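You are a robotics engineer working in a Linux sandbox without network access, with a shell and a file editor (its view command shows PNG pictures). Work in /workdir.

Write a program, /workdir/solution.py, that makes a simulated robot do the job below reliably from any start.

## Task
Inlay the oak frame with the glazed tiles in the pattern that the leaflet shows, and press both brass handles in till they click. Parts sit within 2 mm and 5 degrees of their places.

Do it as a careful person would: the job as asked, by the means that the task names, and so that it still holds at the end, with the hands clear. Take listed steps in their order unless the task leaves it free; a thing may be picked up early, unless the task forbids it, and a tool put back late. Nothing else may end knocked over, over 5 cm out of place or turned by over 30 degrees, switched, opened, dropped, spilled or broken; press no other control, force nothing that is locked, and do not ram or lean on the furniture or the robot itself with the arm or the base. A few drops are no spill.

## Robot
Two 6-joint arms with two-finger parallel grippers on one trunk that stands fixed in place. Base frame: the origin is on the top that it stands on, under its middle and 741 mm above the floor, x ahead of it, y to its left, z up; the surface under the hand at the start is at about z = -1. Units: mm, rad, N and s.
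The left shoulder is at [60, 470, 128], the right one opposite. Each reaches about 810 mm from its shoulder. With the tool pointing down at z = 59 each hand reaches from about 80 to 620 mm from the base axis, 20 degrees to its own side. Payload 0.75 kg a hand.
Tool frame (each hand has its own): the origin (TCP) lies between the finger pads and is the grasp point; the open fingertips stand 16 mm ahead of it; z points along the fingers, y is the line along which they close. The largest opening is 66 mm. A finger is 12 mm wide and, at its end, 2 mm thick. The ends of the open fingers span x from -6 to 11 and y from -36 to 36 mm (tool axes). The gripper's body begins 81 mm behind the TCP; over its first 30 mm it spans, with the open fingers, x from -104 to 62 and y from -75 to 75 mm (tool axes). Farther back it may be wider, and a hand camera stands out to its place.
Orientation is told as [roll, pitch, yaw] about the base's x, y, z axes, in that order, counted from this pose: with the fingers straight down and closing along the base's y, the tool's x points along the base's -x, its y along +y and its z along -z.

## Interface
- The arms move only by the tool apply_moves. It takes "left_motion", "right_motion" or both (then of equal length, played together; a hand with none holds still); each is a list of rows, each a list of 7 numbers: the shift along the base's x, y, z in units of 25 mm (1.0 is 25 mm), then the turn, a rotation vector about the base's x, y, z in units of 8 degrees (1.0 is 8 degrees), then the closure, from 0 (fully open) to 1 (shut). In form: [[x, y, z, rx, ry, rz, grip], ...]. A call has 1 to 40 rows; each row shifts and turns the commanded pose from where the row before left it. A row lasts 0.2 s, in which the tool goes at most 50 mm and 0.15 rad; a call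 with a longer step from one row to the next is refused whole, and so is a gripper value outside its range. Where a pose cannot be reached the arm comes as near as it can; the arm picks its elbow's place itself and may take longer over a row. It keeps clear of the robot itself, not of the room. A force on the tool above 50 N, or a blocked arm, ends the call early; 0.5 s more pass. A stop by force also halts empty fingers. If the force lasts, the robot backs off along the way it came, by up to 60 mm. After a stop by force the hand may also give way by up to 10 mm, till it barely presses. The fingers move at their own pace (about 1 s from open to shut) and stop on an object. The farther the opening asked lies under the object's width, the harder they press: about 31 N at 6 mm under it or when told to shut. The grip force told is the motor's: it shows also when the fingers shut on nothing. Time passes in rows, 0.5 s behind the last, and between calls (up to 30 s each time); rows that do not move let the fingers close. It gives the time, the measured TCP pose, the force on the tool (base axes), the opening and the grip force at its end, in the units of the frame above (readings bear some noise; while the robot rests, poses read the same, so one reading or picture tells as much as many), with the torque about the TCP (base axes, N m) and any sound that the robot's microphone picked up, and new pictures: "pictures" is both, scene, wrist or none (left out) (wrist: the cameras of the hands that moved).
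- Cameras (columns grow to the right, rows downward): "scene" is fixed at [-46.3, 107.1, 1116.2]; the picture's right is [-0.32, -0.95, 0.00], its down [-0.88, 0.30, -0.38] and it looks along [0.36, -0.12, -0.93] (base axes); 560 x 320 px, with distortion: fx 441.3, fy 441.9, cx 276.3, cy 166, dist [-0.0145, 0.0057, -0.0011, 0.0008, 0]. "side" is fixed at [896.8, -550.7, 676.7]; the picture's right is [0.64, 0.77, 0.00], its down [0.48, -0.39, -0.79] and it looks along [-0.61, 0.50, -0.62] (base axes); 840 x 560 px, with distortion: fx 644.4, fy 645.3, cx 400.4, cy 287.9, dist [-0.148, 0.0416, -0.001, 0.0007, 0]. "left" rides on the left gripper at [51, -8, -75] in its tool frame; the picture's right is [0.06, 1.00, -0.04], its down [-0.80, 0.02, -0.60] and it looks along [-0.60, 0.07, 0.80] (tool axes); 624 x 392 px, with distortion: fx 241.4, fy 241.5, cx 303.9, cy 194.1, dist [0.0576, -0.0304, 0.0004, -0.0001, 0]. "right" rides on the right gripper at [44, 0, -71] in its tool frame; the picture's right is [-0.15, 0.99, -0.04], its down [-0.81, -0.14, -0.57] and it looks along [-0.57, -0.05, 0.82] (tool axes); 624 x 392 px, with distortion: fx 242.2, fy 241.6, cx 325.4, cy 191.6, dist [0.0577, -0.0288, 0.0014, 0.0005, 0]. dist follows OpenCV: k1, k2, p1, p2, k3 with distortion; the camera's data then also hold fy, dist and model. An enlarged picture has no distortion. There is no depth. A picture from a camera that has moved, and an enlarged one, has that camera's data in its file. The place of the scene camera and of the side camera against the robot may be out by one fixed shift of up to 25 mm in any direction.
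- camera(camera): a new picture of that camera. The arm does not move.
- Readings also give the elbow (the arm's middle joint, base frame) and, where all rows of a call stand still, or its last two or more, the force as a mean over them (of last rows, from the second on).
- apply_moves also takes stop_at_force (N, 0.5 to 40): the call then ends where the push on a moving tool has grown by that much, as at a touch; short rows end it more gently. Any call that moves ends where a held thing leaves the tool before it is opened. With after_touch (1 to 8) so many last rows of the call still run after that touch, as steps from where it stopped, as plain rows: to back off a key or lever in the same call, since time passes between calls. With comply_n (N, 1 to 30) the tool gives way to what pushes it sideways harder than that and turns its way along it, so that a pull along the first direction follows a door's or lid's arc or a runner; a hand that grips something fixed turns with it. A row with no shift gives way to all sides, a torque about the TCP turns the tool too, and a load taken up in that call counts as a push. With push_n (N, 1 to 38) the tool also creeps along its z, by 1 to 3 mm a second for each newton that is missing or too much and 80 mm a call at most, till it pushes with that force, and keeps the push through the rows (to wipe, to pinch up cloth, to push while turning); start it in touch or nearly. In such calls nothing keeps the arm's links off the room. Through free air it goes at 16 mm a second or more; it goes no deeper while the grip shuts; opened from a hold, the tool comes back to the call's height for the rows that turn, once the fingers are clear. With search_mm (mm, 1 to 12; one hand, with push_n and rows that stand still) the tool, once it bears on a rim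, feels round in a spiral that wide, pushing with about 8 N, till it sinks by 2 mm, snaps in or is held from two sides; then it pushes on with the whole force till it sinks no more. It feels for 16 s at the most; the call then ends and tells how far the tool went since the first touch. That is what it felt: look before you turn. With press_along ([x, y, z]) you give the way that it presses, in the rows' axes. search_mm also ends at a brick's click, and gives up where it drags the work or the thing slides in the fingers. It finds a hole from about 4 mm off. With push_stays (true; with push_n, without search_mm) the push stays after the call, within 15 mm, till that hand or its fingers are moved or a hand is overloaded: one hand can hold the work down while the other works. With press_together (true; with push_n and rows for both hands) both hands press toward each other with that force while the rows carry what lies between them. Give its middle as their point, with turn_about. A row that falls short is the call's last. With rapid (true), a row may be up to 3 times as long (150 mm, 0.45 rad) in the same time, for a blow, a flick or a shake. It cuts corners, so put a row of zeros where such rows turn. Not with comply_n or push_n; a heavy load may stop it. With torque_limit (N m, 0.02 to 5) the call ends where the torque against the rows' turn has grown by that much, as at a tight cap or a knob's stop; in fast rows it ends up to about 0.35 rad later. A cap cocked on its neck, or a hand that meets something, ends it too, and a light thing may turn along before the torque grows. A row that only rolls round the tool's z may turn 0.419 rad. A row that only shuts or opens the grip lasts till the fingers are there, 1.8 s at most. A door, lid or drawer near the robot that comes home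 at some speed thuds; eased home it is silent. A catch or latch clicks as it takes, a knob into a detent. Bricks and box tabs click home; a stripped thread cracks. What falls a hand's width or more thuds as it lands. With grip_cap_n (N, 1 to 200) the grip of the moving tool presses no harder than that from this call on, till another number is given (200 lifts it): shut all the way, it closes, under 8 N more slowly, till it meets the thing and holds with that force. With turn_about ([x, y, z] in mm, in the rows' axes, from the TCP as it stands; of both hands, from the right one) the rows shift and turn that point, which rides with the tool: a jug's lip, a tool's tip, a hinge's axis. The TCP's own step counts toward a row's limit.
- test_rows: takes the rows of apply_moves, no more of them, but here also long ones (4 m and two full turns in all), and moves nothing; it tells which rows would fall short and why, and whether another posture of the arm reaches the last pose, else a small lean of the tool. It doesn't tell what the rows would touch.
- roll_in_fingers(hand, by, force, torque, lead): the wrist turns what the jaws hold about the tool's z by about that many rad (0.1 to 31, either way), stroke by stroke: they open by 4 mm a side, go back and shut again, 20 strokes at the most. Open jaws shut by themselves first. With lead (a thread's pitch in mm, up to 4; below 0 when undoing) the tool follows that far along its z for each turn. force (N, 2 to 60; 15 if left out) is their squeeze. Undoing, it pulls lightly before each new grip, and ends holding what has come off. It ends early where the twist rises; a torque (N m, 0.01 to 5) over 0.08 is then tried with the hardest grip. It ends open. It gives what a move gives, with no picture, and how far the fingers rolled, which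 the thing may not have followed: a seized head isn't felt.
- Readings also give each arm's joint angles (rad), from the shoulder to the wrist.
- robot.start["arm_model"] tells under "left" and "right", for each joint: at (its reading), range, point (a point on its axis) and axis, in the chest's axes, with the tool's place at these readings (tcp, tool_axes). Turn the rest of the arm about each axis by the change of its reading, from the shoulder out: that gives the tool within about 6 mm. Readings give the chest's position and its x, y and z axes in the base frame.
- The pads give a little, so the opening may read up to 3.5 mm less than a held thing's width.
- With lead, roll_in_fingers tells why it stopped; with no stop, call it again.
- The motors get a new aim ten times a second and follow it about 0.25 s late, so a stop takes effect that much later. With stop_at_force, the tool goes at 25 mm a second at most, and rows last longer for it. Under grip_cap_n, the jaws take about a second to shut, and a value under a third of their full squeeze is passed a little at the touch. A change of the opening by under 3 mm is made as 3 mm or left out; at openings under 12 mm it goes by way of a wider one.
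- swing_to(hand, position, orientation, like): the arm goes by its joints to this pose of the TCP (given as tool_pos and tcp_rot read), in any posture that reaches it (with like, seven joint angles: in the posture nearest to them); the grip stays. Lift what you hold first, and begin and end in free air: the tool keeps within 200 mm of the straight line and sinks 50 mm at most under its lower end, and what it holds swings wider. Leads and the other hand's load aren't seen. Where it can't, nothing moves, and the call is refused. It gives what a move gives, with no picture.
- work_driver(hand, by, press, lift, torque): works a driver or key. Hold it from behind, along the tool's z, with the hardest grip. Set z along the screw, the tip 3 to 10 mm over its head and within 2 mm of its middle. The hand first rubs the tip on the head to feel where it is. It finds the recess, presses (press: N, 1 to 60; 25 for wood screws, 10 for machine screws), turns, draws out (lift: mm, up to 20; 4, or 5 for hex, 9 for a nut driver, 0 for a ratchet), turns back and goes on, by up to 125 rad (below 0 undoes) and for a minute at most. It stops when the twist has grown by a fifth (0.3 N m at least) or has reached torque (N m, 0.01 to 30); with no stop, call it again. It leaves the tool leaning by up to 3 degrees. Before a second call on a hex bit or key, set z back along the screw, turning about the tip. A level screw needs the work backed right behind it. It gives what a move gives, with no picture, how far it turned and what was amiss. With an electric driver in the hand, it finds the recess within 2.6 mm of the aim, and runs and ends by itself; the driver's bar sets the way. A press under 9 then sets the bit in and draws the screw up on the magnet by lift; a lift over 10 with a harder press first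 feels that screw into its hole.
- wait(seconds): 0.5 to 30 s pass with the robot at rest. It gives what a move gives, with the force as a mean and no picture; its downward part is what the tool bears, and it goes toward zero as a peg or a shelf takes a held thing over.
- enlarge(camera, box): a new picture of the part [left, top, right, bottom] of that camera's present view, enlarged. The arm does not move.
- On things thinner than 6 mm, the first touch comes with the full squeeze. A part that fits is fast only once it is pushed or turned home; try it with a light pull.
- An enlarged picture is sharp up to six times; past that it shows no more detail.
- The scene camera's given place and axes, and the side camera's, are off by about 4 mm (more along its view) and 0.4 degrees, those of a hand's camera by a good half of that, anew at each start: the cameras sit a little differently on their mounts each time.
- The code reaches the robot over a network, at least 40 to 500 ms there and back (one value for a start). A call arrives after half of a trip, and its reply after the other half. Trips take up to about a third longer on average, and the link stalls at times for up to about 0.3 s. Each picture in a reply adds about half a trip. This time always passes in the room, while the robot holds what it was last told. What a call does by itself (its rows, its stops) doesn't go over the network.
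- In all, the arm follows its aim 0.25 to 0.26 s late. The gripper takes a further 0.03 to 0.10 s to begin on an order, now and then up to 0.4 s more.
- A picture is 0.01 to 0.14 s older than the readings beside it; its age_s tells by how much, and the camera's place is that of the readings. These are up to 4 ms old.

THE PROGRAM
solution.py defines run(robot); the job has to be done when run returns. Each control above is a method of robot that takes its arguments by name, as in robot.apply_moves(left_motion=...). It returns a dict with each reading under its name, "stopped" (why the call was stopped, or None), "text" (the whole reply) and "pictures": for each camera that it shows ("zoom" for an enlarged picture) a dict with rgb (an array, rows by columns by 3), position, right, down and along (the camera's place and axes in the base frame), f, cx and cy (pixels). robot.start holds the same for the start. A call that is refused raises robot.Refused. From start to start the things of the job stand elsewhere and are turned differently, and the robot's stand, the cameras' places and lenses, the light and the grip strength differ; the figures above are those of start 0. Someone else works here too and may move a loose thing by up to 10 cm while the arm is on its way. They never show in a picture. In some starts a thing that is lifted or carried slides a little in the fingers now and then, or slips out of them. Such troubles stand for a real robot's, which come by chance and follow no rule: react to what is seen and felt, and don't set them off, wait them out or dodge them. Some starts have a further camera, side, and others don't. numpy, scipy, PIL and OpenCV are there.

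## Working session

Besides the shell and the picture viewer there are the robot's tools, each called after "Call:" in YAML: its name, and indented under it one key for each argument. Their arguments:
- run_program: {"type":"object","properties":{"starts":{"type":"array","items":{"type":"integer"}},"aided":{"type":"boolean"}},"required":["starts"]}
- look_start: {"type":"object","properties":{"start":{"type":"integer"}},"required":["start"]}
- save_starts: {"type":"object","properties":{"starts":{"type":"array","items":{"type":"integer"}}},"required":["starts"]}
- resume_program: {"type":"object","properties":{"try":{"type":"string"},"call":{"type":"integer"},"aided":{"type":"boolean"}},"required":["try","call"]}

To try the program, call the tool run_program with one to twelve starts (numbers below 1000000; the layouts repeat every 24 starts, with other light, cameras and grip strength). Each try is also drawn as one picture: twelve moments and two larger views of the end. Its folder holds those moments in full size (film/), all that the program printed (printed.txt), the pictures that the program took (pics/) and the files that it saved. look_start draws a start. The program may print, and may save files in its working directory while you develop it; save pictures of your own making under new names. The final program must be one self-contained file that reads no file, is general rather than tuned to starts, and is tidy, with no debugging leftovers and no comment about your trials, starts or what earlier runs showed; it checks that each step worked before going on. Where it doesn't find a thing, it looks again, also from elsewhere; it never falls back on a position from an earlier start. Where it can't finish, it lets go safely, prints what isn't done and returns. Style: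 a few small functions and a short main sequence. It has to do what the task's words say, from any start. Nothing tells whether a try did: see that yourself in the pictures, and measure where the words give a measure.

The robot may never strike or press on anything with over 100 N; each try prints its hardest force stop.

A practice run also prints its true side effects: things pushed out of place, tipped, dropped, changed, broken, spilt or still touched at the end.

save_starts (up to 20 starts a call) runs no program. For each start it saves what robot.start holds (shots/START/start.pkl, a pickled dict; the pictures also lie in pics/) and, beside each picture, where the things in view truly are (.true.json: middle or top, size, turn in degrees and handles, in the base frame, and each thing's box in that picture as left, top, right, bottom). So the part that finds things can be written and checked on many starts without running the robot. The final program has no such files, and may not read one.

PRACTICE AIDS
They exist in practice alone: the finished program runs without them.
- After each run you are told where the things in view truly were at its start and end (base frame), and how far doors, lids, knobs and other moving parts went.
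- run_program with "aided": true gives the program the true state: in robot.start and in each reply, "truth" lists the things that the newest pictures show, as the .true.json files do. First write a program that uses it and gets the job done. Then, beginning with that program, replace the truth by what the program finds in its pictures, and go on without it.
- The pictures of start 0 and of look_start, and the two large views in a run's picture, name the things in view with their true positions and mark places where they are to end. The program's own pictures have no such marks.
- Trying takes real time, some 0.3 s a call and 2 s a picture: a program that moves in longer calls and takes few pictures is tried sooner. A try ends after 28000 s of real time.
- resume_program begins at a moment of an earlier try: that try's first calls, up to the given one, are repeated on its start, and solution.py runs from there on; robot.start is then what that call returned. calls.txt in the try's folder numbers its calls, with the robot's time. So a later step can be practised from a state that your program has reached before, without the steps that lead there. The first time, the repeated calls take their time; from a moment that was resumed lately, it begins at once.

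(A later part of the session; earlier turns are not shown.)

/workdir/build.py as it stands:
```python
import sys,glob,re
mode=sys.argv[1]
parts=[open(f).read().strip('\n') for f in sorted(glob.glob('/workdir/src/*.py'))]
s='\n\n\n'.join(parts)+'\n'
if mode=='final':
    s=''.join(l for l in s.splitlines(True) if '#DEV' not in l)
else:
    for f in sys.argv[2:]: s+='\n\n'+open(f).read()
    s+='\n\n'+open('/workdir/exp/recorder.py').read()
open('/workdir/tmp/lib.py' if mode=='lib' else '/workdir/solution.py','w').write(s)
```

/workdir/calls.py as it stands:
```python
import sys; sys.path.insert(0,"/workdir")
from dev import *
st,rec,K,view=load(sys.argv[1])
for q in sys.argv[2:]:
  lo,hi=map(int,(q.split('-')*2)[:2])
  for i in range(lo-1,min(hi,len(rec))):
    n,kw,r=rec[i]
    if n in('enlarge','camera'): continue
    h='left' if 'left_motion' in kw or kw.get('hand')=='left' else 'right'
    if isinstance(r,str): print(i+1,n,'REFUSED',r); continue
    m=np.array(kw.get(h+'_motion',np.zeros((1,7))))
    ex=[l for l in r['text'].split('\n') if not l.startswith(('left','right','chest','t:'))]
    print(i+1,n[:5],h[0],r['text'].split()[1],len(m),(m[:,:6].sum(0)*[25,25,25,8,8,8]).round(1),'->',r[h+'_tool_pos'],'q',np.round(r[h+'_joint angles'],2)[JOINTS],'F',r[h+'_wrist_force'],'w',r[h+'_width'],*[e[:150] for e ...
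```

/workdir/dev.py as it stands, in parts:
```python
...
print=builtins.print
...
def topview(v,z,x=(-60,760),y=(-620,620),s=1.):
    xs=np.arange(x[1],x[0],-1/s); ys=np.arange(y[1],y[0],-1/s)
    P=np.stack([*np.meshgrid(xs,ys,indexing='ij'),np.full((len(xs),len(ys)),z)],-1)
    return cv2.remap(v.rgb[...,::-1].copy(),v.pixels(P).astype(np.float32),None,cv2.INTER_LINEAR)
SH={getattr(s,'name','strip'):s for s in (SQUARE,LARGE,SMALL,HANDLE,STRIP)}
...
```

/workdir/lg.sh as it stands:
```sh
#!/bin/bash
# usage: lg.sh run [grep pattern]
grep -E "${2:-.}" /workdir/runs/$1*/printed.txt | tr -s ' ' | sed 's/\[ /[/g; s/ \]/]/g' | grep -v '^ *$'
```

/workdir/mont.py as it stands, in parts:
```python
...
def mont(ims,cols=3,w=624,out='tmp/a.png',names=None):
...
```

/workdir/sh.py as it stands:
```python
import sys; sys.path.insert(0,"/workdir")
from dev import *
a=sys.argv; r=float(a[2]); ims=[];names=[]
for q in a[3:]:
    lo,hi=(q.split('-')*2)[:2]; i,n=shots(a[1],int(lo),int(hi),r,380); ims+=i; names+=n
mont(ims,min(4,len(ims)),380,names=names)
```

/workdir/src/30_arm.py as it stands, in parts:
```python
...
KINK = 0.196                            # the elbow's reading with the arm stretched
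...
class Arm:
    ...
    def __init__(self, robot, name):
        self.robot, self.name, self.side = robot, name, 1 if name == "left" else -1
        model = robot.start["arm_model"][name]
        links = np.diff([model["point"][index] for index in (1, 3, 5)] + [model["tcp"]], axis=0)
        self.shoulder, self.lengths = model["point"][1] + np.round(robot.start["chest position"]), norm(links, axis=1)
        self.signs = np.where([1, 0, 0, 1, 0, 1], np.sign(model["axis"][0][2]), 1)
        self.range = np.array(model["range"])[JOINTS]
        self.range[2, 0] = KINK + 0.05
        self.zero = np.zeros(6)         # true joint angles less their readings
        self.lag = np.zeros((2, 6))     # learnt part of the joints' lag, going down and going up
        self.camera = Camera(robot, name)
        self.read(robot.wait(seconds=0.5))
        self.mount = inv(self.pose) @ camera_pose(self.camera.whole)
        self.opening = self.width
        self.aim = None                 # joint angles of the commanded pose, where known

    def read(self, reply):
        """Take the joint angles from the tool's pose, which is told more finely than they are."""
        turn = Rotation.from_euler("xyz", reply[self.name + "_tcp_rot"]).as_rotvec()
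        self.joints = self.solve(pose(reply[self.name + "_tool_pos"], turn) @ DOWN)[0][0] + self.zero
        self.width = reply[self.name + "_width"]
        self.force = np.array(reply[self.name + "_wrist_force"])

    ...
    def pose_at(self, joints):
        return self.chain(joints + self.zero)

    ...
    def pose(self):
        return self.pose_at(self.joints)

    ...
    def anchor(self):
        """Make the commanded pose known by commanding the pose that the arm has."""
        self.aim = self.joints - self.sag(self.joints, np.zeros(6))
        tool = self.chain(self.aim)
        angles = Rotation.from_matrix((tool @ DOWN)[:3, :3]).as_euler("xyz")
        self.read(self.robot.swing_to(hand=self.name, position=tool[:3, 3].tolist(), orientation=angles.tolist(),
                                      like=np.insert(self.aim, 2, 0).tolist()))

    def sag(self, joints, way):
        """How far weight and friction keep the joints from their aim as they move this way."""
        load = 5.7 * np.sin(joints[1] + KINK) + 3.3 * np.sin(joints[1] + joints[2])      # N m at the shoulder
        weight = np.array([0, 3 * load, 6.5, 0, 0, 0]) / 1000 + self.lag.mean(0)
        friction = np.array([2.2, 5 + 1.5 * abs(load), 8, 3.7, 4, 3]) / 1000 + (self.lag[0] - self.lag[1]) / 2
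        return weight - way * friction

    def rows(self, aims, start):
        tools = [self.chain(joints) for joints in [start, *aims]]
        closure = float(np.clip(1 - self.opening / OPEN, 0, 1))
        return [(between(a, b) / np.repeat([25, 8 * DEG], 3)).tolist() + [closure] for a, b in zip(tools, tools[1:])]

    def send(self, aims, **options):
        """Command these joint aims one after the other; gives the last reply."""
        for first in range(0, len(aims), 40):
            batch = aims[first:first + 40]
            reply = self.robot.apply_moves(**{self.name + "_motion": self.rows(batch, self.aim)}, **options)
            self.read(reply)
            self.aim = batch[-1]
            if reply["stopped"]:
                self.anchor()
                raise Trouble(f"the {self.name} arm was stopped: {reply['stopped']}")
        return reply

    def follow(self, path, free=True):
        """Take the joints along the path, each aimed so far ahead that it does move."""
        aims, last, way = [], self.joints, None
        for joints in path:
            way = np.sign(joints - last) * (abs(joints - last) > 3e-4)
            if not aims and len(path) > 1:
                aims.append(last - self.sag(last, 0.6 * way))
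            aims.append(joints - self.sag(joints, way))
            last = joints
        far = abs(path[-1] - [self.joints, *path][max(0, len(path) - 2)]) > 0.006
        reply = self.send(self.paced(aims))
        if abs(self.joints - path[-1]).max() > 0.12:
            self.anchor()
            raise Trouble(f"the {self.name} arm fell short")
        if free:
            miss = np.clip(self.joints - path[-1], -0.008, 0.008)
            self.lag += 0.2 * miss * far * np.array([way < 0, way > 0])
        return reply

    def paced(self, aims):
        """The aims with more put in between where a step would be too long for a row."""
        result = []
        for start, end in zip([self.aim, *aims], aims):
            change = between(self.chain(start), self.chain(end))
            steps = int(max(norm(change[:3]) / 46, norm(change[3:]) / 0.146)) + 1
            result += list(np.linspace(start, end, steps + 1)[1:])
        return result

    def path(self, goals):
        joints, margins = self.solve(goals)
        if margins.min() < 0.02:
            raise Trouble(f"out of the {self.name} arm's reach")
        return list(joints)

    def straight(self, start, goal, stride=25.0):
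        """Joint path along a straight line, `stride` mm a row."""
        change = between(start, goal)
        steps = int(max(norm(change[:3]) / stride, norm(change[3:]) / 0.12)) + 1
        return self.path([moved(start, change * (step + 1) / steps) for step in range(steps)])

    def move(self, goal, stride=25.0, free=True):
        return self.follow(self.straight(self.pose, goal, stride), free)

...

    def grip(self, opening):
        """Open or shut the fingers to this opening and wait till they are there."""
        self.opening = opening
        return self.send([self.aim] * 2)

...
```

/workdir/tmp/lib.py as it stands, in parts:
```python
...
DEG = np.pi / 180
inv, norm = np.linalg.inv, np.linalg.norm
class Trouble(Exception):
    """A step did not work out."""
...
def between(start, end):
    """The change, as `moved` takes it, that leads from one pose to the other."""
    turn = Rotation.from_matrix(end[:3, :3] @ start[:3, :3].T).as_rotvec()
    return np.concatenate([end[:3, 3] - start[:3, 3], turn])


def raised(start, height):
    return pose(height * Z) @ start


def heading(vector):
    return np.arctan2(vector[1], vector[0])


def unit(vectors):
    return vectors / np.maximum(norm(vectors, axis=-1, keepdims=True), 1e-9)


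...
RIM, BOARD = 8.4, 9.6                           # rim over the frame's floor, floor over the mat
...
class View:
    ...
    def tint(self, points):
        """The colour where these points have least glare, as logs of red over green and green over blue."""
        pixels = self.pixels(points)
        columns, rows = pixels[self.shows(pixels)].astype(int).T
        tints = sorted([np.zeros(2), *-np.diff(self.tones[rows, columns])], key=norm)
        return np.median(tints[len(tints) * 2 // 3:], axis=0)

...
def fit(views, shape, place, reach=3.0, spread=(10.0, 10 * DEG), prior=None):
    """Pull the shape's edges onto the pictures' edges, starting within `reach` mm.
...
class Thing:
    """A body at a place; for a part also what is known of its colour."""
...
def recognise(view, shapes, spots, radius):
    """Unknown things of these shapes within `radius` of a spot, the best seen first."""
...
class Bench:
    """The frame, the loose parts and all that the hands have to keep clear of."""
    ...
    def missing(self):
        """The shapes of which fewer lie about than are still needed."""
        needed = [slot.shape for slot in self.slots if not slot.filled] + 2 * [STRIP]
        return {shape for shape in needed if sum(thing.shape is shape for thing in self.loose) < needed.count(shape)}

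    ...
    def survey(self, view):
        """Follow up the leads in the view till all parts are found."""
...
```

```bash
cd /workdir && python3 - <<'E'
s=open('src/30_arm.py').read()
a=s.index('    def sag(self'); b=s.index('    def rows(self')
s=s[:a]+'''    def sag(self, joints, way=0):
        """How far weight and friction keep the joints from their aim as they move this way."""
        load = 5.7 * np.sin(joints[1] + KINK) + 3.3 * np.sin(joints[1] + joints[2])      # N m at the shoulder
        return (np.array([0, 3 * load, 6.5, 0, 1, 0]) - way * np.array([2.4, 5 + 1.5 * abs(load), 7.5, 3.3, 4, 3.2])) / 1000

'''+s[b:]
s=s.replace('self.sag(self.joints, np.zeros(6))','self.sag(self.joints)')
s=s.replace('''        self.lag = np.zeros((2, 6))     # learnt part of the joints' lag, going down and going up
''','')
s=s.replace('''                self.anchor()
                raise Trouble(f"the {self.name} arm was stopped''','''                raise Trouble(f"the {self.name} arm was stopped''')
a=s.index('    def follow(self'); b=s.index('    def paced(self')
s=s[:a]+'''    def follow(self, path):
        """Take the joints along the path, each aimed so far ahead that it does move."""
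        steps = np.diff([self.joints, *path], axis=0)
        ways = np.sign(steps) * (abs(steps) > 3e-4)
        taut = [self.joints - self.sag(self.joints, 0.6 * ways[0])] * (len(path) > 1)
        self.send(self.paced(taut + [joints - self.sag(joints, way) for joints, way in zip(path, ways)]))
        if abs(self.joints - path[-1]).max() > 0.12:
            raise Trouble(f"the {self.name} arm fell short")

'''+s[b:]
a=s.index('    def move(self'); b=s.index('    def grip(self')
s=s[:a]+'''    def move(self, goal, stride=10.0):
        self.follow(self.straight(self.pose, goal, stride))

    def route(self, goal, height):
        """Joint path up to `height` at least, across with the wrist on a straight line, and down to the goal."""
        start, end = ends = [raised(tool, max(0, height - tool[2, 3])) for tool in (self.pose, goal)]
        first, last = self.path(ends)
        tools = [self.pose_at(joints) for joints in np.linspace(first, last, 7)]
        swing = 6 * max(norm(between(a, b)[3:]) for a, b in zip(tools, tools[1:]))
        tools = []
        for share in np.linspace(0, 1, int(max(norm((end - start)[:3, 3]) / 40, swing / 0.135)) + 2)[1:]:
            tool, blend = self.pose_at(first + share * (last - first)), start + share * (end - start)
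            wrist = (blend[:3, 3] - self.lengths[2] * blend[:3, 2] - self.shoulder)[:2]
            wrist += unit(wrist) * max(0, 230 - norm(wrist)) * np.sin(share * np.pi)
            tool[:3, 3] = *(self.shoulder[:2] + wrist + self.lengths[2] * tool[:2, 2]), blend[2, 3]
            tools.append(tool)
        return (self.straight(self.pose, start) * int(height > self.pose[2, 3]) + self.path(tools)
                + self.straight(end, goal) * int(height > goal[2, 3]))

    def travel(self, goal, height):
        self.follow(self.route(goal, height))

    def settle(self, goal, within, tries=15):
        """Bring the tool to rest at the goal, if it can be; the wrist alone takes out the last sideways error."""
        extra = np.zeros(6)
        for left in range(tries, -1, -1):
            error, before = between(np.eye(4), inv(self.pose) @ goal), self.joints
            level = abs(error[2]) < within + 0.4 and norm(error[3:5]) < DEG
            there = level and norm(error[:2]) < within and abs(error[5]) < within * DEG
            if there or not left:
                return there
            swing = np.cross(Z, error[:3]) / self.lengths[2] + error[5] * Z
            swung = self.pose @ pose(-self.lengths[2] * Z, swing) @ pose(self.lengths[2] * Z)
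            change = self.path([swung if level and before[4] > 0.5 else goal])[0] - before
            change *= abs(change) > 0.001
            self.send(self.paced([before + change + extra - self.sag(before, 0.9 * np.sign(change))]))
            extra = np.clip(extra + 0.15 * (before + change - self.joints), -0.005, 0.005)

'''+s[b:]
open('src/30_arm.py','w').write(s)
E
python3 sh.py 013_start35 45 690-775 && ./lg.sh 013_start35 | awk -F'[][]' '$2>=632 && $2<=780' | cut -c1-150
```

```text
[650] NEXT red small triangle [470.4 -103.7 8.6 0. -0. -3.1] [0.66 0.22] t= None
[650] plan 0 right cost 3.7 pick [474.2 -104.3 31.1 0. -0. -3.1] [0. 0. 0.] put [254.5 -28.7 40.6 0. -0. 137.4]
[652] inspect 0.97 [471.9 -104.7 2.4 4.1 -3.5 -3.] [1.1 -1.4 -6.5] [0.94 0.54]
[652] plan 0 right cost 2.9 pick [471.8 -106.5 33.3 4.1 -3.5 -3.] [0. 0. 0.] put [254.5 -28.7 40.6 0. -0. 137.4]
[654] again 0.97 [0.7 -0.3 -0.8 0.5 0.6 -0.]
[663] gripped [-0.22 0.9 0.02] 20.7 21.4 [0.4 -1.2 -0.2]
[665] again 0.98 [-0.1 -0.4 -1.6 -0. 0.7 0.1]
[670] measure 0.8 [1.4 -0.2 2.2 -0.9 -4.1 -1.6] F0.47 [-0.6 -0.3 -0.3 -0.1 -0.3 0.2] F0.77 [-0.7 -0.7 -0.7 0.1 0.2 0.1]
[670] align 2.28 4.13 [1.3 -0.5 2.1 -1.5 -4.4 -2.2]
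[673] measure 0.8 [0. 0. -0. -0.1 -1.9 0.] F0.45 [-0.3 -0.5 0.4 0.2 -0.1 0.2] F0.77 [-0.7 -0.7 -0.7 0.1 0.2 0.1]
[673] align 0.92 0.61 [-0.1 0.5 -0.2 -0.3 -1.7 -0.7]
[686] measure 0.81 [-1.1 0.6 -0.9 2.1 0.1 -0.3] F0.45 [0.5 -0.5 0.2 -0. -0.4 0.1] F0.74 [-0.8 -0.3 -0.7 0.1 0.1 0.]
[686] align 2.12 1.1 [-1.8 0.8 -0.8 1.9 0. -0.4]
[694] measure 0.89 [0.6 -0.1 -1.1 0. -0.4 1.] F0.42 [-0.2 -0.4 0.6 0. -0.2 0.1] F0.71 [-0.7 -0.8 -0.6 0.1 0.3 0.1]
[694] align 0.76 1.01 [0.5 0.1 -0.9 -0.1 -0.6 0.9]
[698] measure 0.76 [0. -1. -0.1 -3.1 3. 0.] F0.54 [-0.2 -0.3 0. 0.2 -0.2 0.1] F0.85 [-0.8 -0.3 -0.6 0.1 0.2 0.]
[698] LAID red small triangle at [-104. 66.] [0.99 0.97] [0. -1. -0.1 -3.1 3. 0.]
[698] NEXT red small triangle [257.3 -116.7 8.5 -0. 0. -99.1] [0.25 0.1] t= None
[698] plan 0 right cost 3.1 pick [258.3 -113. 31. 0. -0. 80.9] [0. 0. 0.] put [391.6 -23.5 40.6 0. -0. 47.4]
[701] inspect 0.95 [256.5 -114.5 2.7 3.2 0.9 -99.2] [-1.2 2.2 -6.] [0.9 0.41]
[701] plan 0 right cost 2.3 pick [257.2 -112.3 31. -0. -0. 80.8] [0. 0. 0.] put [391.6 -23.5 40.6 0. -0. 47.4]
[703] again 0.98 [0. -0.6 -3.6 0.3 -0.5 -0.2]
[706] gripped [-0.21 0.63 0.24] 20.4 21.4 [-0.9 -2.9 2.3]
[708] again 0.98 [0.2 -0.7 -1.2 0.3 0.6 0.6]
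[716] measure 0.68 [-0.2 0.9 2.2 0.4 -0.4 1.] F0.56 [-1.3 -1.5 0.2 0.2 -0.2 0.2] F0.80 [-1.4 -2.9 -0.5 0.2 -0.1 -0.3]
[716] align 1.62 1.79 [-0.4 1.2 1.6 0.3 -0.5 1.]
[729] measure 0.79 [-0.1 -0.4 -1.5 -0.1 0.3 -1.5] F0.42 [-0.8 -1.6 1. -0.4 0.2 -0.1] F0.79 [-1.3 -2.7 -0.4 0.2 -0.1 -0.2]
[729] align 1.33 1.95 [-0.9 -0. -1.9 0. 0.4 -1.8]
[741] measure 0.74 [0.9 0.8 -0.8 1.7 -1.8 -2.3] F0.55 [-1.3 -1.7 0.1 0.2 -0.1 0.1] F0.79 [-1.4 -1.4 -0.3 -0.1 -0.2 -0.2]
[741] align 2.05 3.01 [0.6 0.9 2.1 1.5 -1.8 -2.9]
[753] measure 0.82 [0.1 -0. 0.5 -2.6 1.3 1.2] F0.40 [-1.2 -0.8 -0.8 0.3 0.1 0.4] F0.78 [-1.4 -1.2 -0.2 -0.1 -0.3 -0.]
[753] align 1.44 1.89 [-0.1 0.6 0.9 -2.6 1.4 1.1]
[765] measure 0.87 [-0. 0.4 -1.7 1.7 1.9 1.2] F0.43 [-1.3 -0.5 0.8 0. -0.1 0.2] F0.78 [-1.5 -1.4 -0.4 -0. -0.2 -0.2]
[765] align 2.19 0.84 [-1.5 0.8 -0.2 2. 2.1 1.2]
[771] measure 0.66 [-0.5 0.1 0.6 1.9 -1.7 -2.4] F0.51 [-0.9 -1.8 0.1 0.1 -0.1 0.] F0.79 [-1.6 -1.4 -0.4 -0.1 -0.2 -0.2]
[771] align 1.99 1.62 [-1. -0.2 0.7 1.7 -1.8 -2.5]
[775] measure 0.72 [-0.3 -0.1 2.8 -1.3 1.7 4.3] F0.50 [-1.1 -1.6 0. 0.1 -0. 0.1] F0.80 [-1.6 -1.4 -0.4 -0.1 -0.3 -0.2]
[775] align 2.48 3.94 [-0.7 0.2 3.1 -1.2 1.5 4.]
[775] TROUBLE the small triangle could not be lined up
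```

View /workdir/tmp/a.png

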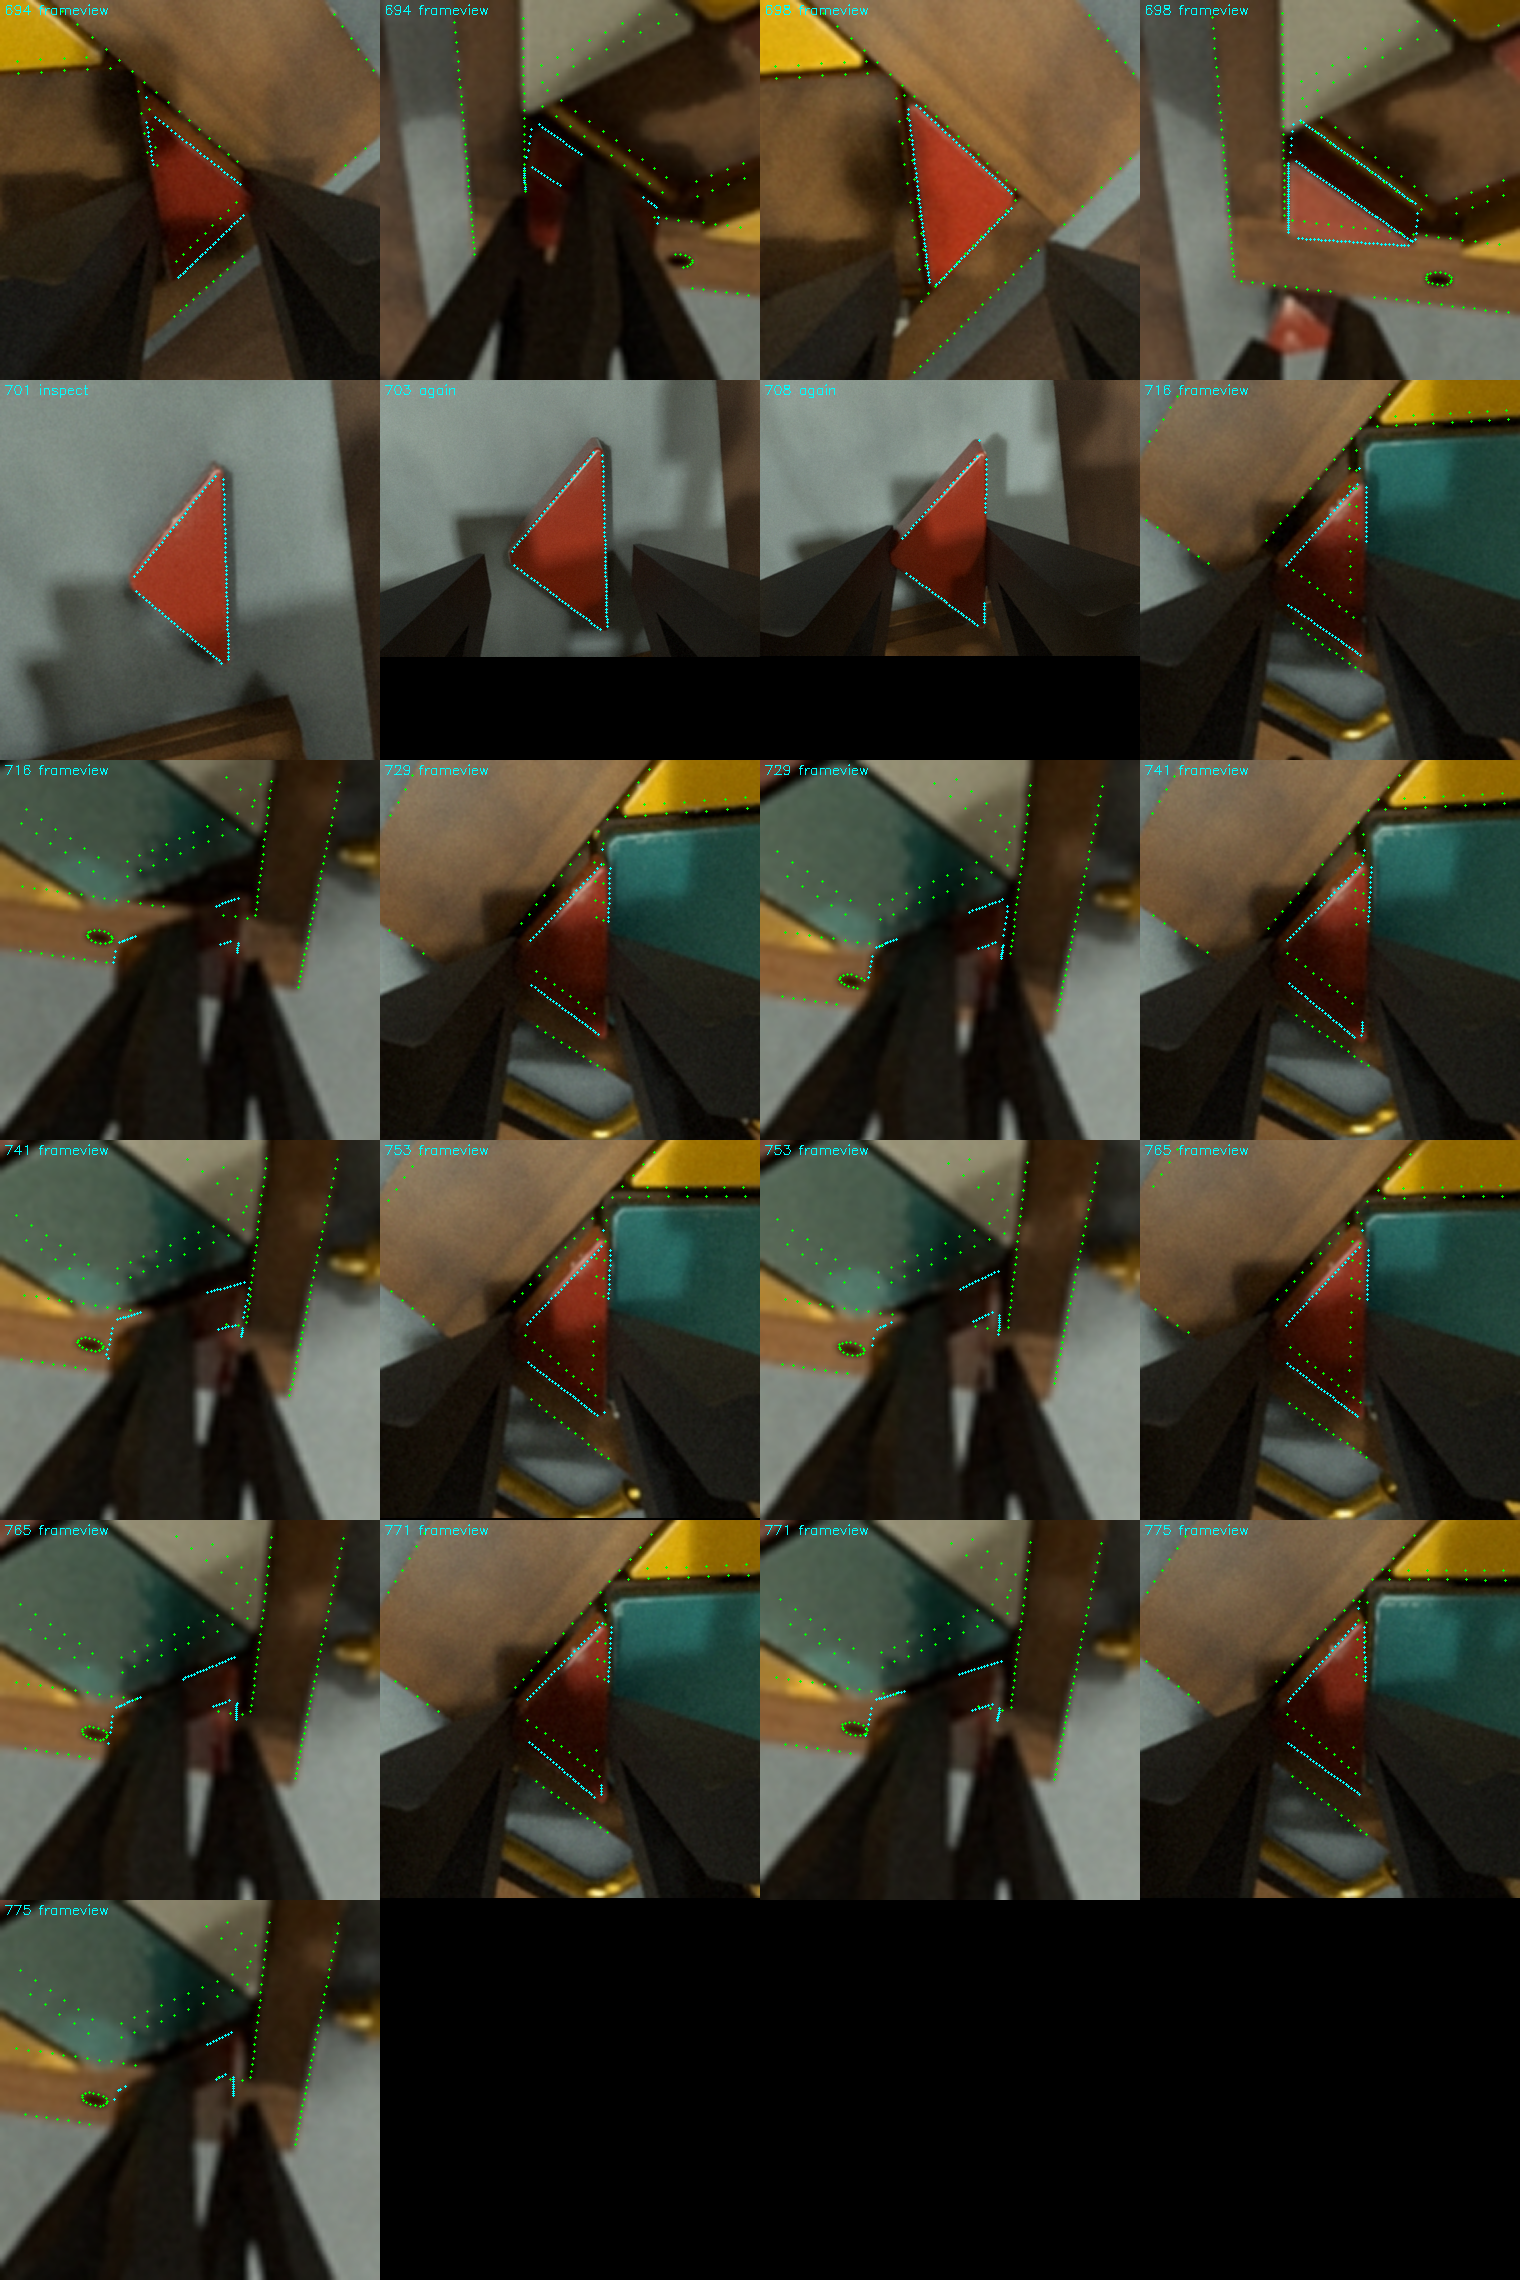

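```bash
cd /workdir && cat mont.py; cat > tmp/t.py <<'E'
import sys; sys.path.insert(0,"/workdir")
from dev import *
ims=[]
for run,c in(('013_start24',160),('013_start31',200),('013_start35',560)):
    st,rec,K,view=load(run); k=[k for k in K if k['tag']=='scan' and k['call']<=c][-1]
    ims.append(topview(view(k),K[0]['frame'][2,3],(100,600),(-600,600),.8))
mont(ims,1,960)
E
python3 tmp/t.py
```

```text
import sys,cv2,numpy as np,os
def mont(ims,cols=3,w=624,out='tmp/a.png',names=None):
    L=[]
    for k,i in enumerate(ims):
        i=cv2.resize(i,(w,int(round(i.shape[0]*w/i.shape[1]))),interpolation=cv2.INTER_AREA) if i.shape[1]!=w else i.copy()
        if names: cv2.putText(i,str(names[k]),(4,14),0,0.45,(255,255,0),1)
        L.append(i)
    h=max(i.shape[0] for i in L); rows=(len(L)+cols-1)//cols
    o=np.zeros((rows*h,cols*w,3),np.uint8)
    for k,i in enumerate(L): o[k//cols*h:k//cols*h+i.shape[0],k%cols*w:k%cols*w+w]=i
    cv2.imwrite(out,o)
if __name__=='__main__':
    fs=sys.argv[3:]; mont([cv2.imread(f) for f in fs],int(sys.argv[1]),int(sys.argv[2]),names=[os.path.basename(f)[:-4] for f in fs])
```

View /workdir/tmp/a.png

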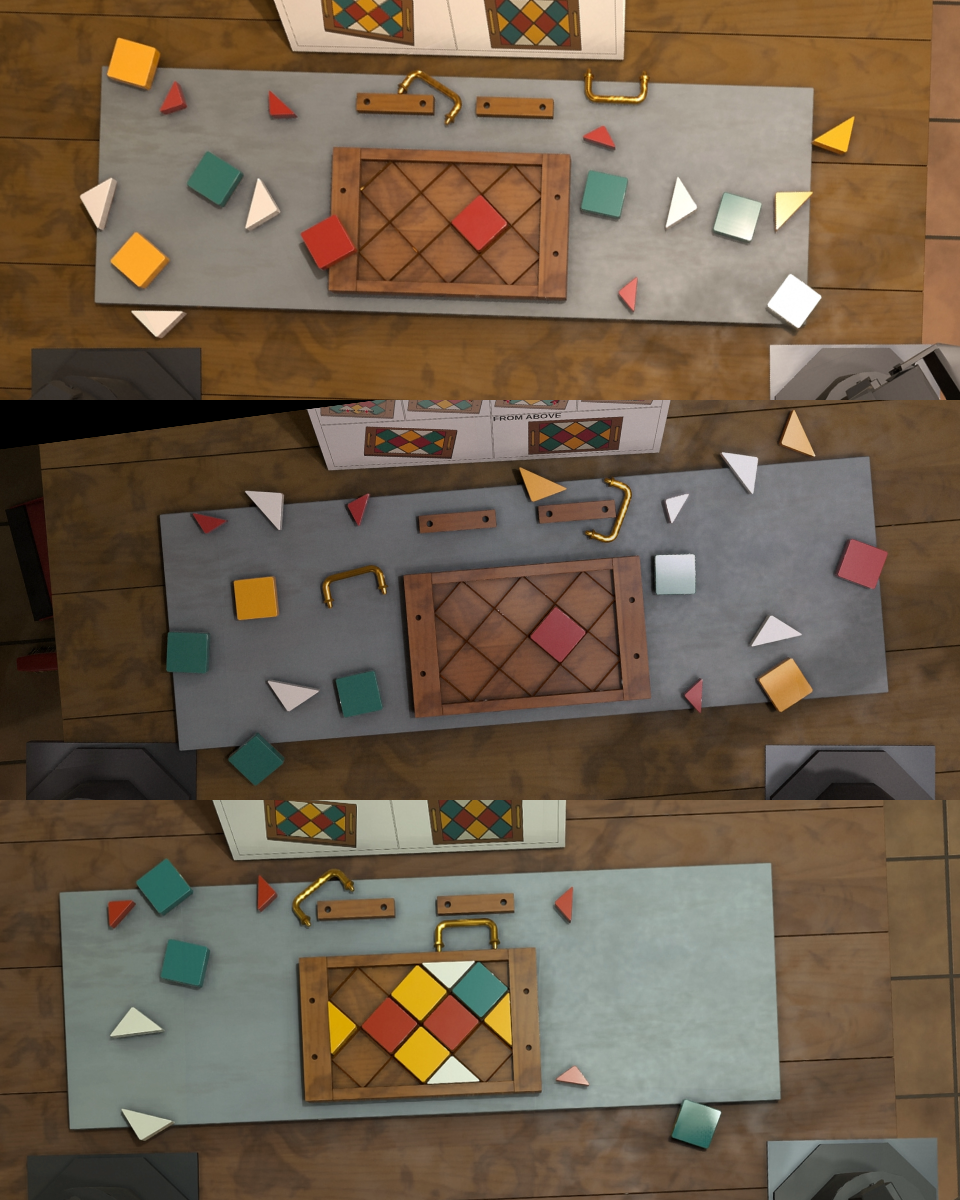

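```bash
cd /workdir && cat > tmp/t.py <<'E'
import sys; sys.path.insert(0,"/workdir")
from dev import *
import dev
dev.VERBOSE=1
for run,c,f in(('013_start24',160,[0]),('013_start31',200,[0])):
    st,rec,K,view=load(run); k=[k for k in K if k['tag']=='scan' and k['call']<=c][-1]
    v=view(k); b=Bench(K[0]['frame'],v)
    for i in f: b.slots[i].filled=True
    b.survey(v); print('MISSING',[getattr(s,'name','strip') for s in b.missing()])
E
OMP_NUM_THREADS=1 python3 tmp/t.py | grep -v strength | tr -s ' ' | tr '\n' ' ' | sed 's/lead/\nL/g; s/\[ /[/g' | cut -c1-170 | awk 'NR<34 || /MISS/ || (NR>46 && NR<75)'
```

```text
 
L [471. 51. 10.]  handle [472.1 69.2 17. 96. -0. 56.7] 0.91 [0.42 1.17]  small triangle [491.7 77.1 18.4 15.2 15.5 -85.9] 0.57 [0.13 0.16]  
L [30. -631. -2.]  small triangle [23.2 -649.6 7.9 -92.6 -36.8 89.6] 0.58 [0.34 0.32]  small triangle [16.7 -662. 3.1 15.8 6.4 132.2] 0.56 [0.34 0.33]  small triangle [17
L [323. -303. 10.]  large triangle [343.5 -254.5 9.9 -0. 0. 167. ] 0.97 [-0.01 0.04]  square [328.8 -321.1 9.8 0. 0. 73.8] 0.95 [-0.06 0.09]  
L [255. 429. 10.]  square [275.7 426.6 9.7 0. 0. 48.7] 0.96 [0.38 1.12]  
L [465. 251. 10.]  small triangle [463.8 254.1 9.7 0. 0. 47.1] 0.98 [1.03 0.3 ]  
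L [196. 407. -2.]  large triangle [197.8 410.3 -2.3 -0. -0. 89.5] 0.96 [0.12 0.13]  
L [344. 269. 10.]  large triangle [341.8 269. 9.9 -0. 0. 165.8] 0.97 [0.11 0.12]  
L [478. 383. 10.]  small triangle [474.9 380.2 9.7 -0. 0. 152.4] 0.83 [0.87 0.23]  square [513.8 425.2 24.7 10.7 -0.1 -13.8] 0.81 [0.38 1.21]  square [510.9 421.9 30.1 -1
L [235. -187. 10.]  small triangle [233.9 -183.8 9.8 0. -0. -6. ] 0.97 [0.58 0.09]  
L [423. -454. -2.]  large triangle [429.1 -447.9 2.2 -10.7 -8. 122.9] 0.95 [0.26 1.26]  
L [342. -123. 10.]  square [357.7 -155.2 9.9 0. 0. 77.7] 0.97 [-0.37 0.12]  
L [459. -88. 10.]  strip [468.1 -42.6 9.8 0. -0. 89.5] 0.94 [0.4 0.64]  small triangle [464. -83.4 12.8 -14.2 -10.7 -134.1] 0.57 [0.39 0.62]  
L [223. -369. 10.]  square [223.6 -391.9 9.9 -0. 0. 53.9] 0.98 [-0. 0.]  
L [350. -381. 10.]  large triangle [346.9 -381. 9.7 0. -0. -44.2] 0.98 [0.04 0.34]  
L [469. 150. 10.]  strip [472.6 107.1 9.8 0. -0. 90.1] 0.94 [0.42 0.71]  
L [425. -148. 10.]  small triangle [431.6 -151.1 9.8 -0. 0. -107.2] 0.95 [0.86 0.16]  handle [495.4 -171.6 25.7 110.9 -4.3 -94.7] 0.56 [0.27 0.67]  
L [304. 213. 10.]  square [293.7 185.2 24.1 -0. -0. 27.9] 0.93 [1.03 0.27]  
L [389. 307. 10.]  square [376.8 332.5 9.7 0. 0. 57.8] 0.95 [-0.48 0.14]  
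L [589. 604. -2.]  small triangle [576. 633.5 -0.5 -8.2 -7.8 -124.9] 0.58 [0.18 0.19]  small triangle [576.1 633.5 -0.5 -8.1 -7.9 -124.9] 0.57 [0.18 0.19]  
L [492. -140. 10.]  handle [506.4 -170. 17.1 96. -0. -92. ] 0.95 [0.32 1.01]  
L [25. -611. -2.]  small triangle [23.2 -649.5 7.8 -92.6 -36.3 89.5] 0.58 [0.33 0.32]  
L [33. -642. -2.]  small triangle [17.2 -661.8 2.5 12.7 6.1 132.5] 0.56 [0.34 0.33]  small triangle [16.1 -662.1 3.3 18. 5.4 131.6] 0.56 [0.34 0.33]  
L [157. -644. -2.]  
L [279. 613. -2.]  
L [185. -544. -2.]  large triangle [153.4 -543. 5.7 7.3 10.2 88.2] 0.6 [0.1 0.08]  large triangle [134.1 -532.3 10.6 -91.4 43.6 -58.6] 0.57 [0.11 0.15]  
L [349. 501. -2.]  large triangle [349.9 482.9 9.8 0. -0. -15.6] 0.95 [0.12 0.12] MISSING []  
L [481. -170. 10.]  handle [465.7 -150.8 17.3 96. -0. -20.2] 0.97 [0.1 0.31]  
L [462. -79. 10.]  strip [461. -120.8 10. 0. 0. 94.7] 0.97 [0.33 0.2 ]  large triangle [486.9 -65.4 26.2 14.8 -21.6 63. ] 0.94 [0.3 0.62]  
L [446. 70. 10.]  strip [448.8 28.6 10. -0. -0. 94.5] 0.96 [0.38 0.27]  
L [371. 184. 10.]  handle [356.6 155.9 17.1 96. 0. 104.3] 0.98 [0.36 0.98]  
L [247. -360. 10.]  square [244.5 -381.1 9.9 -0. -0. 33.2] 0.99 [0.32 0.6 ]  
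L [399. -229. 10.]  square [382.9 -243. 10. 0. -0. 1.2] 0.96 [-0.07 0. ]  
L [293. 547. -2.]  small triangle [292.7 543.8 -2.1 0. 0. 139.8] 0.7 [0.19 0.32]  small triangle [290.8 542.7 2.8 3. -10.7 143.7] 0.67 [0.2 0.3]  small triangle [291.1 54
L [144. 316. -2.]  square [151.7 281.9 6. -7.3 -11.5 41.6] 0.86 [-0.56 0.08]  large triangle [157.6 344.2 13.4 23.2 5.5 -46.2] 0.59 [0.23 0.36]  
L [513. 537. -2.]  
L [379. 88. 28.]  small triangle [357. 50.4 28.2 -15. 29.4 -44.7] 0.57 [0.3 0.2]  
L [302. 351. 10.]  square [285.2 366. 9.9 0. -0. -2.1] 0.98 [-0.52 0.09] MISSING [] 
```

```bash
cd /workdir && cat > exp/t_depth.py <<'E'
import sys; sys.path.insert(0,"/workdir")
from dev import *
out={}
for run in sys.argv[1:]:
    st,rec,K,view=load(run); z=K[0]['frame'][2,3]-BOARD
    for k in K:
        if k['tag']=='inspect' and k['found']>.6 and k['shape']!='handle' and k['prior'][2,2]>.9999: sh=SH[k['shape']]; g=k['place']; zz=k['prior'][2,3]
        elif k['tag']=='tile':
            t=k['truth']; sh=[s for n,s in SH.items() if n in t['name']][0]; c=np.array(t['centre'])
            if t.get('tilt',0)>1: continue
            r=recognise(view(k),[sh],[c-6.5*Z],25)
            if not r: continue
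            g=r[0].place; zz=z if abs(c[2]-np.median([q['centre'][2] for q in st['truth']]))<3 else z-12
        else: continue
        v=view(k); g=pose(g[:3,3],heading(g[:,0])*Z); p,f=fit([v],sh,g,4,(10,10,10,.1*DEG,.1*DEG,5*DEG)); p2,f2=fit([v],sh,p,4)
        th=Thing(sh,p); th.tint=v.tint(th.core)
        out.setdefault((sh.name,th.colour),[]).append((p[2,3]-zz,f,f2-f,np.arccos(p2[2,2])/DEG,*th.tint))
for n,o in sorted(out.items()):
    o=np.array(o); print(n,len(o),'dz',np.sort(o[:,0]).round(1)[::1+len(o)//16],'f',np.quantile(o[:,1],[0,.2,.5]),'gain',np.quantile(o[:,2],[.5,.9,1]),'tilt',np.quantile(o[:,3],[.5,.9,1]),'tint',o[:,4:].min(0),o[:,4:].max(0))
E
OMP_NUM_THREADS=1 python3 exp/t_depth.py 013_start{24,31,35} 012_start{24,26,27,29,30,31,32,33,34,35} | tr -s ' '
```

```text
('large triangle', 'white') 31 dz [-1.4 -0.9 -0.8 -0.4 -0. 0.1 0.7 0.8 1. 1.1 1.3 1.4 1.7 2. 2.4 3.2] f [0.83 0.96 0.98] gain [-0. 0. 0.02] tilt [1.39 3.09 5.53] tint [-0. -0.] [0.22 0.36]
('large triangle', 'yellow') 15 dz [-3.9 -3.2 -3.1 -2.7 -2.5 -2.4 -1.2 -0.7 -0.7 0.2 0.7 0.8 1.2 2.6 3.6] f [0.8 0.9 0.92] gain [-0. 0.04 0.14] tilt [2.56 4.89 6.76] tint [0.27 0.74] [0.52 2.18]
('small triangle', 'red') 14 dz [-13.5 -10.6 -7.1 -6.9 -6.9 -6.1 -5.7 -4.8 -3.5 -1.6 -0.9 -0.4 -0.4 1.3] f [0.67 0.89 0.96] gain [0. 0.13 0.27] tilt [2.99 4.88 5.31] tint [ 0.53 -0.07] [1.16 0.6 ]
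('square', 'red') 21 dz [-3.8 -3.4 -3. -2.7 -2.1 -1.9 -1.5 -1.4 -0.6 -0.3 0.2] f [0.61 0.79 0.91] gain [0. 0.16 0.25] tilt [1.53 3.35 6.24] tint [0.74 0.06] [1.19 0.65]
('square', 'teal') 39 dz [-4. -2.3 -2. -2. -1.6 -1.5 -1.3 -1. -0.7 -0.6 -0.5 -0.2 0.6] f [0.54 0.84 0.91] gain [0.02 0.06 0.44] tilt [1.27 2.76 3.36] tint [-0.73 0.06] [-0.31 0.3 ]
('square', 'white') 2 dz [0.5 0.7] f [0.86 0.87 0.88] gain [0.04 0.09 0.1 ] tilt [0.68 0.97 1.04] tint [0.26 0.41] [0.27 0.43]
('square', 'yellow') 26 dz [-3.6 -3.1 -2.3 -2.1 -1.8 -1.4 -1. -0.7 -0.6 -0.4 0.5 0.7 0.7] f [0.55 0.79 0.93] gain [0.01 0.13 0.39] tilt [1.51 2.35 3.35] tint [0.22 1.01] [0.44 2.05]
```

```bash
cd /workdir && ./lg.sh 013_start31 | awk -F'[][]' '$2>=1030 && $2<=1150' | grep -v measure | cut -c1-150; python3 calls.py 013_start31 1094-1104 | tr -s ' ' | cut -c1-200; python3 sh.py 013_start31 70 1085-1100
```

```text
[1030] inspect 0.98 [468.3 154.9 9.5 0.2 0.2 -17.1] [1.9 0.6 -2.8] [0.76 -0.06]
[1030] plan 1 left cost 5.6 pick [469.7 154.1 32.8 0. -8. -17.1] [0. 0. 0.] put [122.8 -1.8 20.9 0. -8. -90.]
[1032] again 0.97 [2.2 -1.3 0.5 0.5 -1.2 0.2]
[1039] gripped [0.1 -1.59 0.67] 20.3 21.4 [1.6 -2.9 0.2]
[1041] again 0.93 [-0.5 -0.3 -0.2 -0.6 0.5 0.3]
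[1048] NEXT red small triangle [123.2 -0. -2. 0. 0. -90.] [0.76 -0.06] t= 1321.1
[1048] plan 0 right cost 3.0 pick [123.6 3.9 20.5 0. -0. 90.] [0. 0. 0.] put [382.5 -153.6 42.1 0. -0. 49.7]
[1051] inspect 0.96 [121.2 -0.4 -5.3 0.1 -0.5 -89.7] [-2. -0.4 -3.2] [1. 0.01]
[1051] plan 0 right cost 1.8 pick [121.6 2.5 20.3 -0. 0. 90.3] [0. 0. 0.] put [382.5 -153.6 42.1 0. -0. 49.7]
[1053] again 0.97 [1.1 -0. -2. 0.5 -0.4 0.]
[1058] gripped [-0.23 -0.26 -0.48] 20.3 21.4 [0.5 1.9 0.6]
[1060] again 0.98 [-0.5 -0.6 0.8 -0.5 -0.8 0.2]
[1065] align 1.47 1.8 [-0.6 0. 1.1 1. 2.2 2.]
[1073] align 1.65 2.08 [-0.1 1.2 -1. -0.3 -2.7 -0.4]
[1081] align 0.18 0.3 [0.1 -0.1 0.2 -0.3 -0.7 0.2]
[1085] LAID red small triangle at [-104. -66.] [0.51 0.17] [-0.1 -0.3 -0.1 0. -0.3 -0.6]
[1085] NEXT red small triangle [380.2 -152.2 28. -0. -0. -130.] [0.24 0.12] t= None
[1085] plan 0 right cost 2.4 pick [383. -149.4 50.5 0. 0. 50.] [0. 0. 0.] put [251.2 -170. 42.1 -0. -0. -40.3]
[1088] inspect 0.98 [380.8 -157.8 19. 2.3 -4.5 -130.7] [0.8 -5.1 -9.2] [0.86 -0.04]
[1088] plan 0 right cost 2.4 pick [381.1 -156.3 56.5 -2.3 4.5 49.3] [0. 0. 0.] put [251.2 -170. 42.1 -0. -0. -40.3]
[1090] again 0.98 [0.9 0.4 0. -1.1 -0.8 0.]
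[1098] TROUBLE the fingers did not get round the small triangle
[1119] NEXT red small triangle [377.8 -160.9 34.4 2.3 -4.5 -130.7] [0.86 -0.04] t= None
[1119] plan 0 right cost 3.9 pick [381.1 -156.3 56.5 -2.3 4.5 49.3] [0. 0. 0.] put [251.2 -170. 42.1 -0. -0. -40.3]
[1121] inspect 0.96 [377.7 -156.2 19.1 2.7 -4.6 -130.6] [-0.1 4.7 -15.4] [0.85 -0.03]
[1121] plan 0 right cost 4.5 pick [379.4 -152.8 49.4 -2.7 4.6 49.4] [0. 0. 0.] put [251.2 -170. 42.1 -0. -0. -40.3]
[1123] again 0.96 [-0.6 -0.7 -0.5 -0.6 -0.7 0.1]
[1131] TROUBLE the fingers did not get round the small triangle
1094 apply r 1386.5 4 [ -0.9 -1.4 -19.1 -0.5 0.5 0. ] -> [387.2, -151.2, 48.6] q [ 0.78 0.47 1.51 -0.03 1.19 -0.13] F [-0.8, -0.6, 12.5] w 30.9
1095 apply r 1387.6 1 [-0. 0. -0. 0. -0. 0.] -> [387.2, -151.1, 48.6] q [ 0.78 0.47 1.51 -0.03 1.19 -0.14] F [-1.2, -1.7, 12.1] w 30.9
1096 apply r 1388.6 1 [-0.5 0.1 -1.1 -0.1 0. 0.1] -> [387.3, -151.1, 48.5] q [ 0.78 0.47 1.51 -0.03 1.19 -0.14] F [0.2, -1.3, 15.4] w 30.9
1097 apply r 1389.6 1 [-0.9 -0.4 -1.1 -0.2 0.1 0. ] -> [388.4, -151.7, 48.1] q [ 0.78 0.47 1.52 -0.04 1.19 -0.13] F [1.3, -0.9, 13.5] w 30.7
1098 apply r 1390.7 1 [-1.2 2.9 2.1 0.7 0.2 -0.1] -> [387.5, -152.4, 44.3] q [ 0.78 0.48 1.52 -0.04 1.18 -0.12] F [1.3, -0.2, 10.8] w 31.2
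1099 apply l 1391.9 2 [0. 0. 0. 0. 0. 0.] -> [322.8, 416.2, 174.9] q [-0.33 -0.2 2.18 0.75 1.49 -2.1 ] F [-3.1, -2.0, -0.3] w 65.9
1100 apply l 1397.2 22 [-133.3 266. 23.4 29.7 52.9 137.5] -> [188.9, 677.7, 198.5] q [-1.04 -0.37 2.05 0.04 1.47 -0.06] F [-1.3, -3.2, -1.7] w 65.9
1101 apply r 1398.7 2 [0. 0. 0. 0. 0. 0.] -> [389.1, -154.0, 44.2] q [ 0.78 0.48 1.52 -0.04 1.18 -0.12] F [0.7, -3.8, 5.4] w 38.6
1102 apply r 1403.8 21 [-188. -538.2 160.8 1.3 -3. -106.8] -> [192.4, -683.6, 200.6] q [-1.02 -0.36 2.04 0. 1.45 -0.08] F [-2.3, 2.8, -1.2] w 39.2
```

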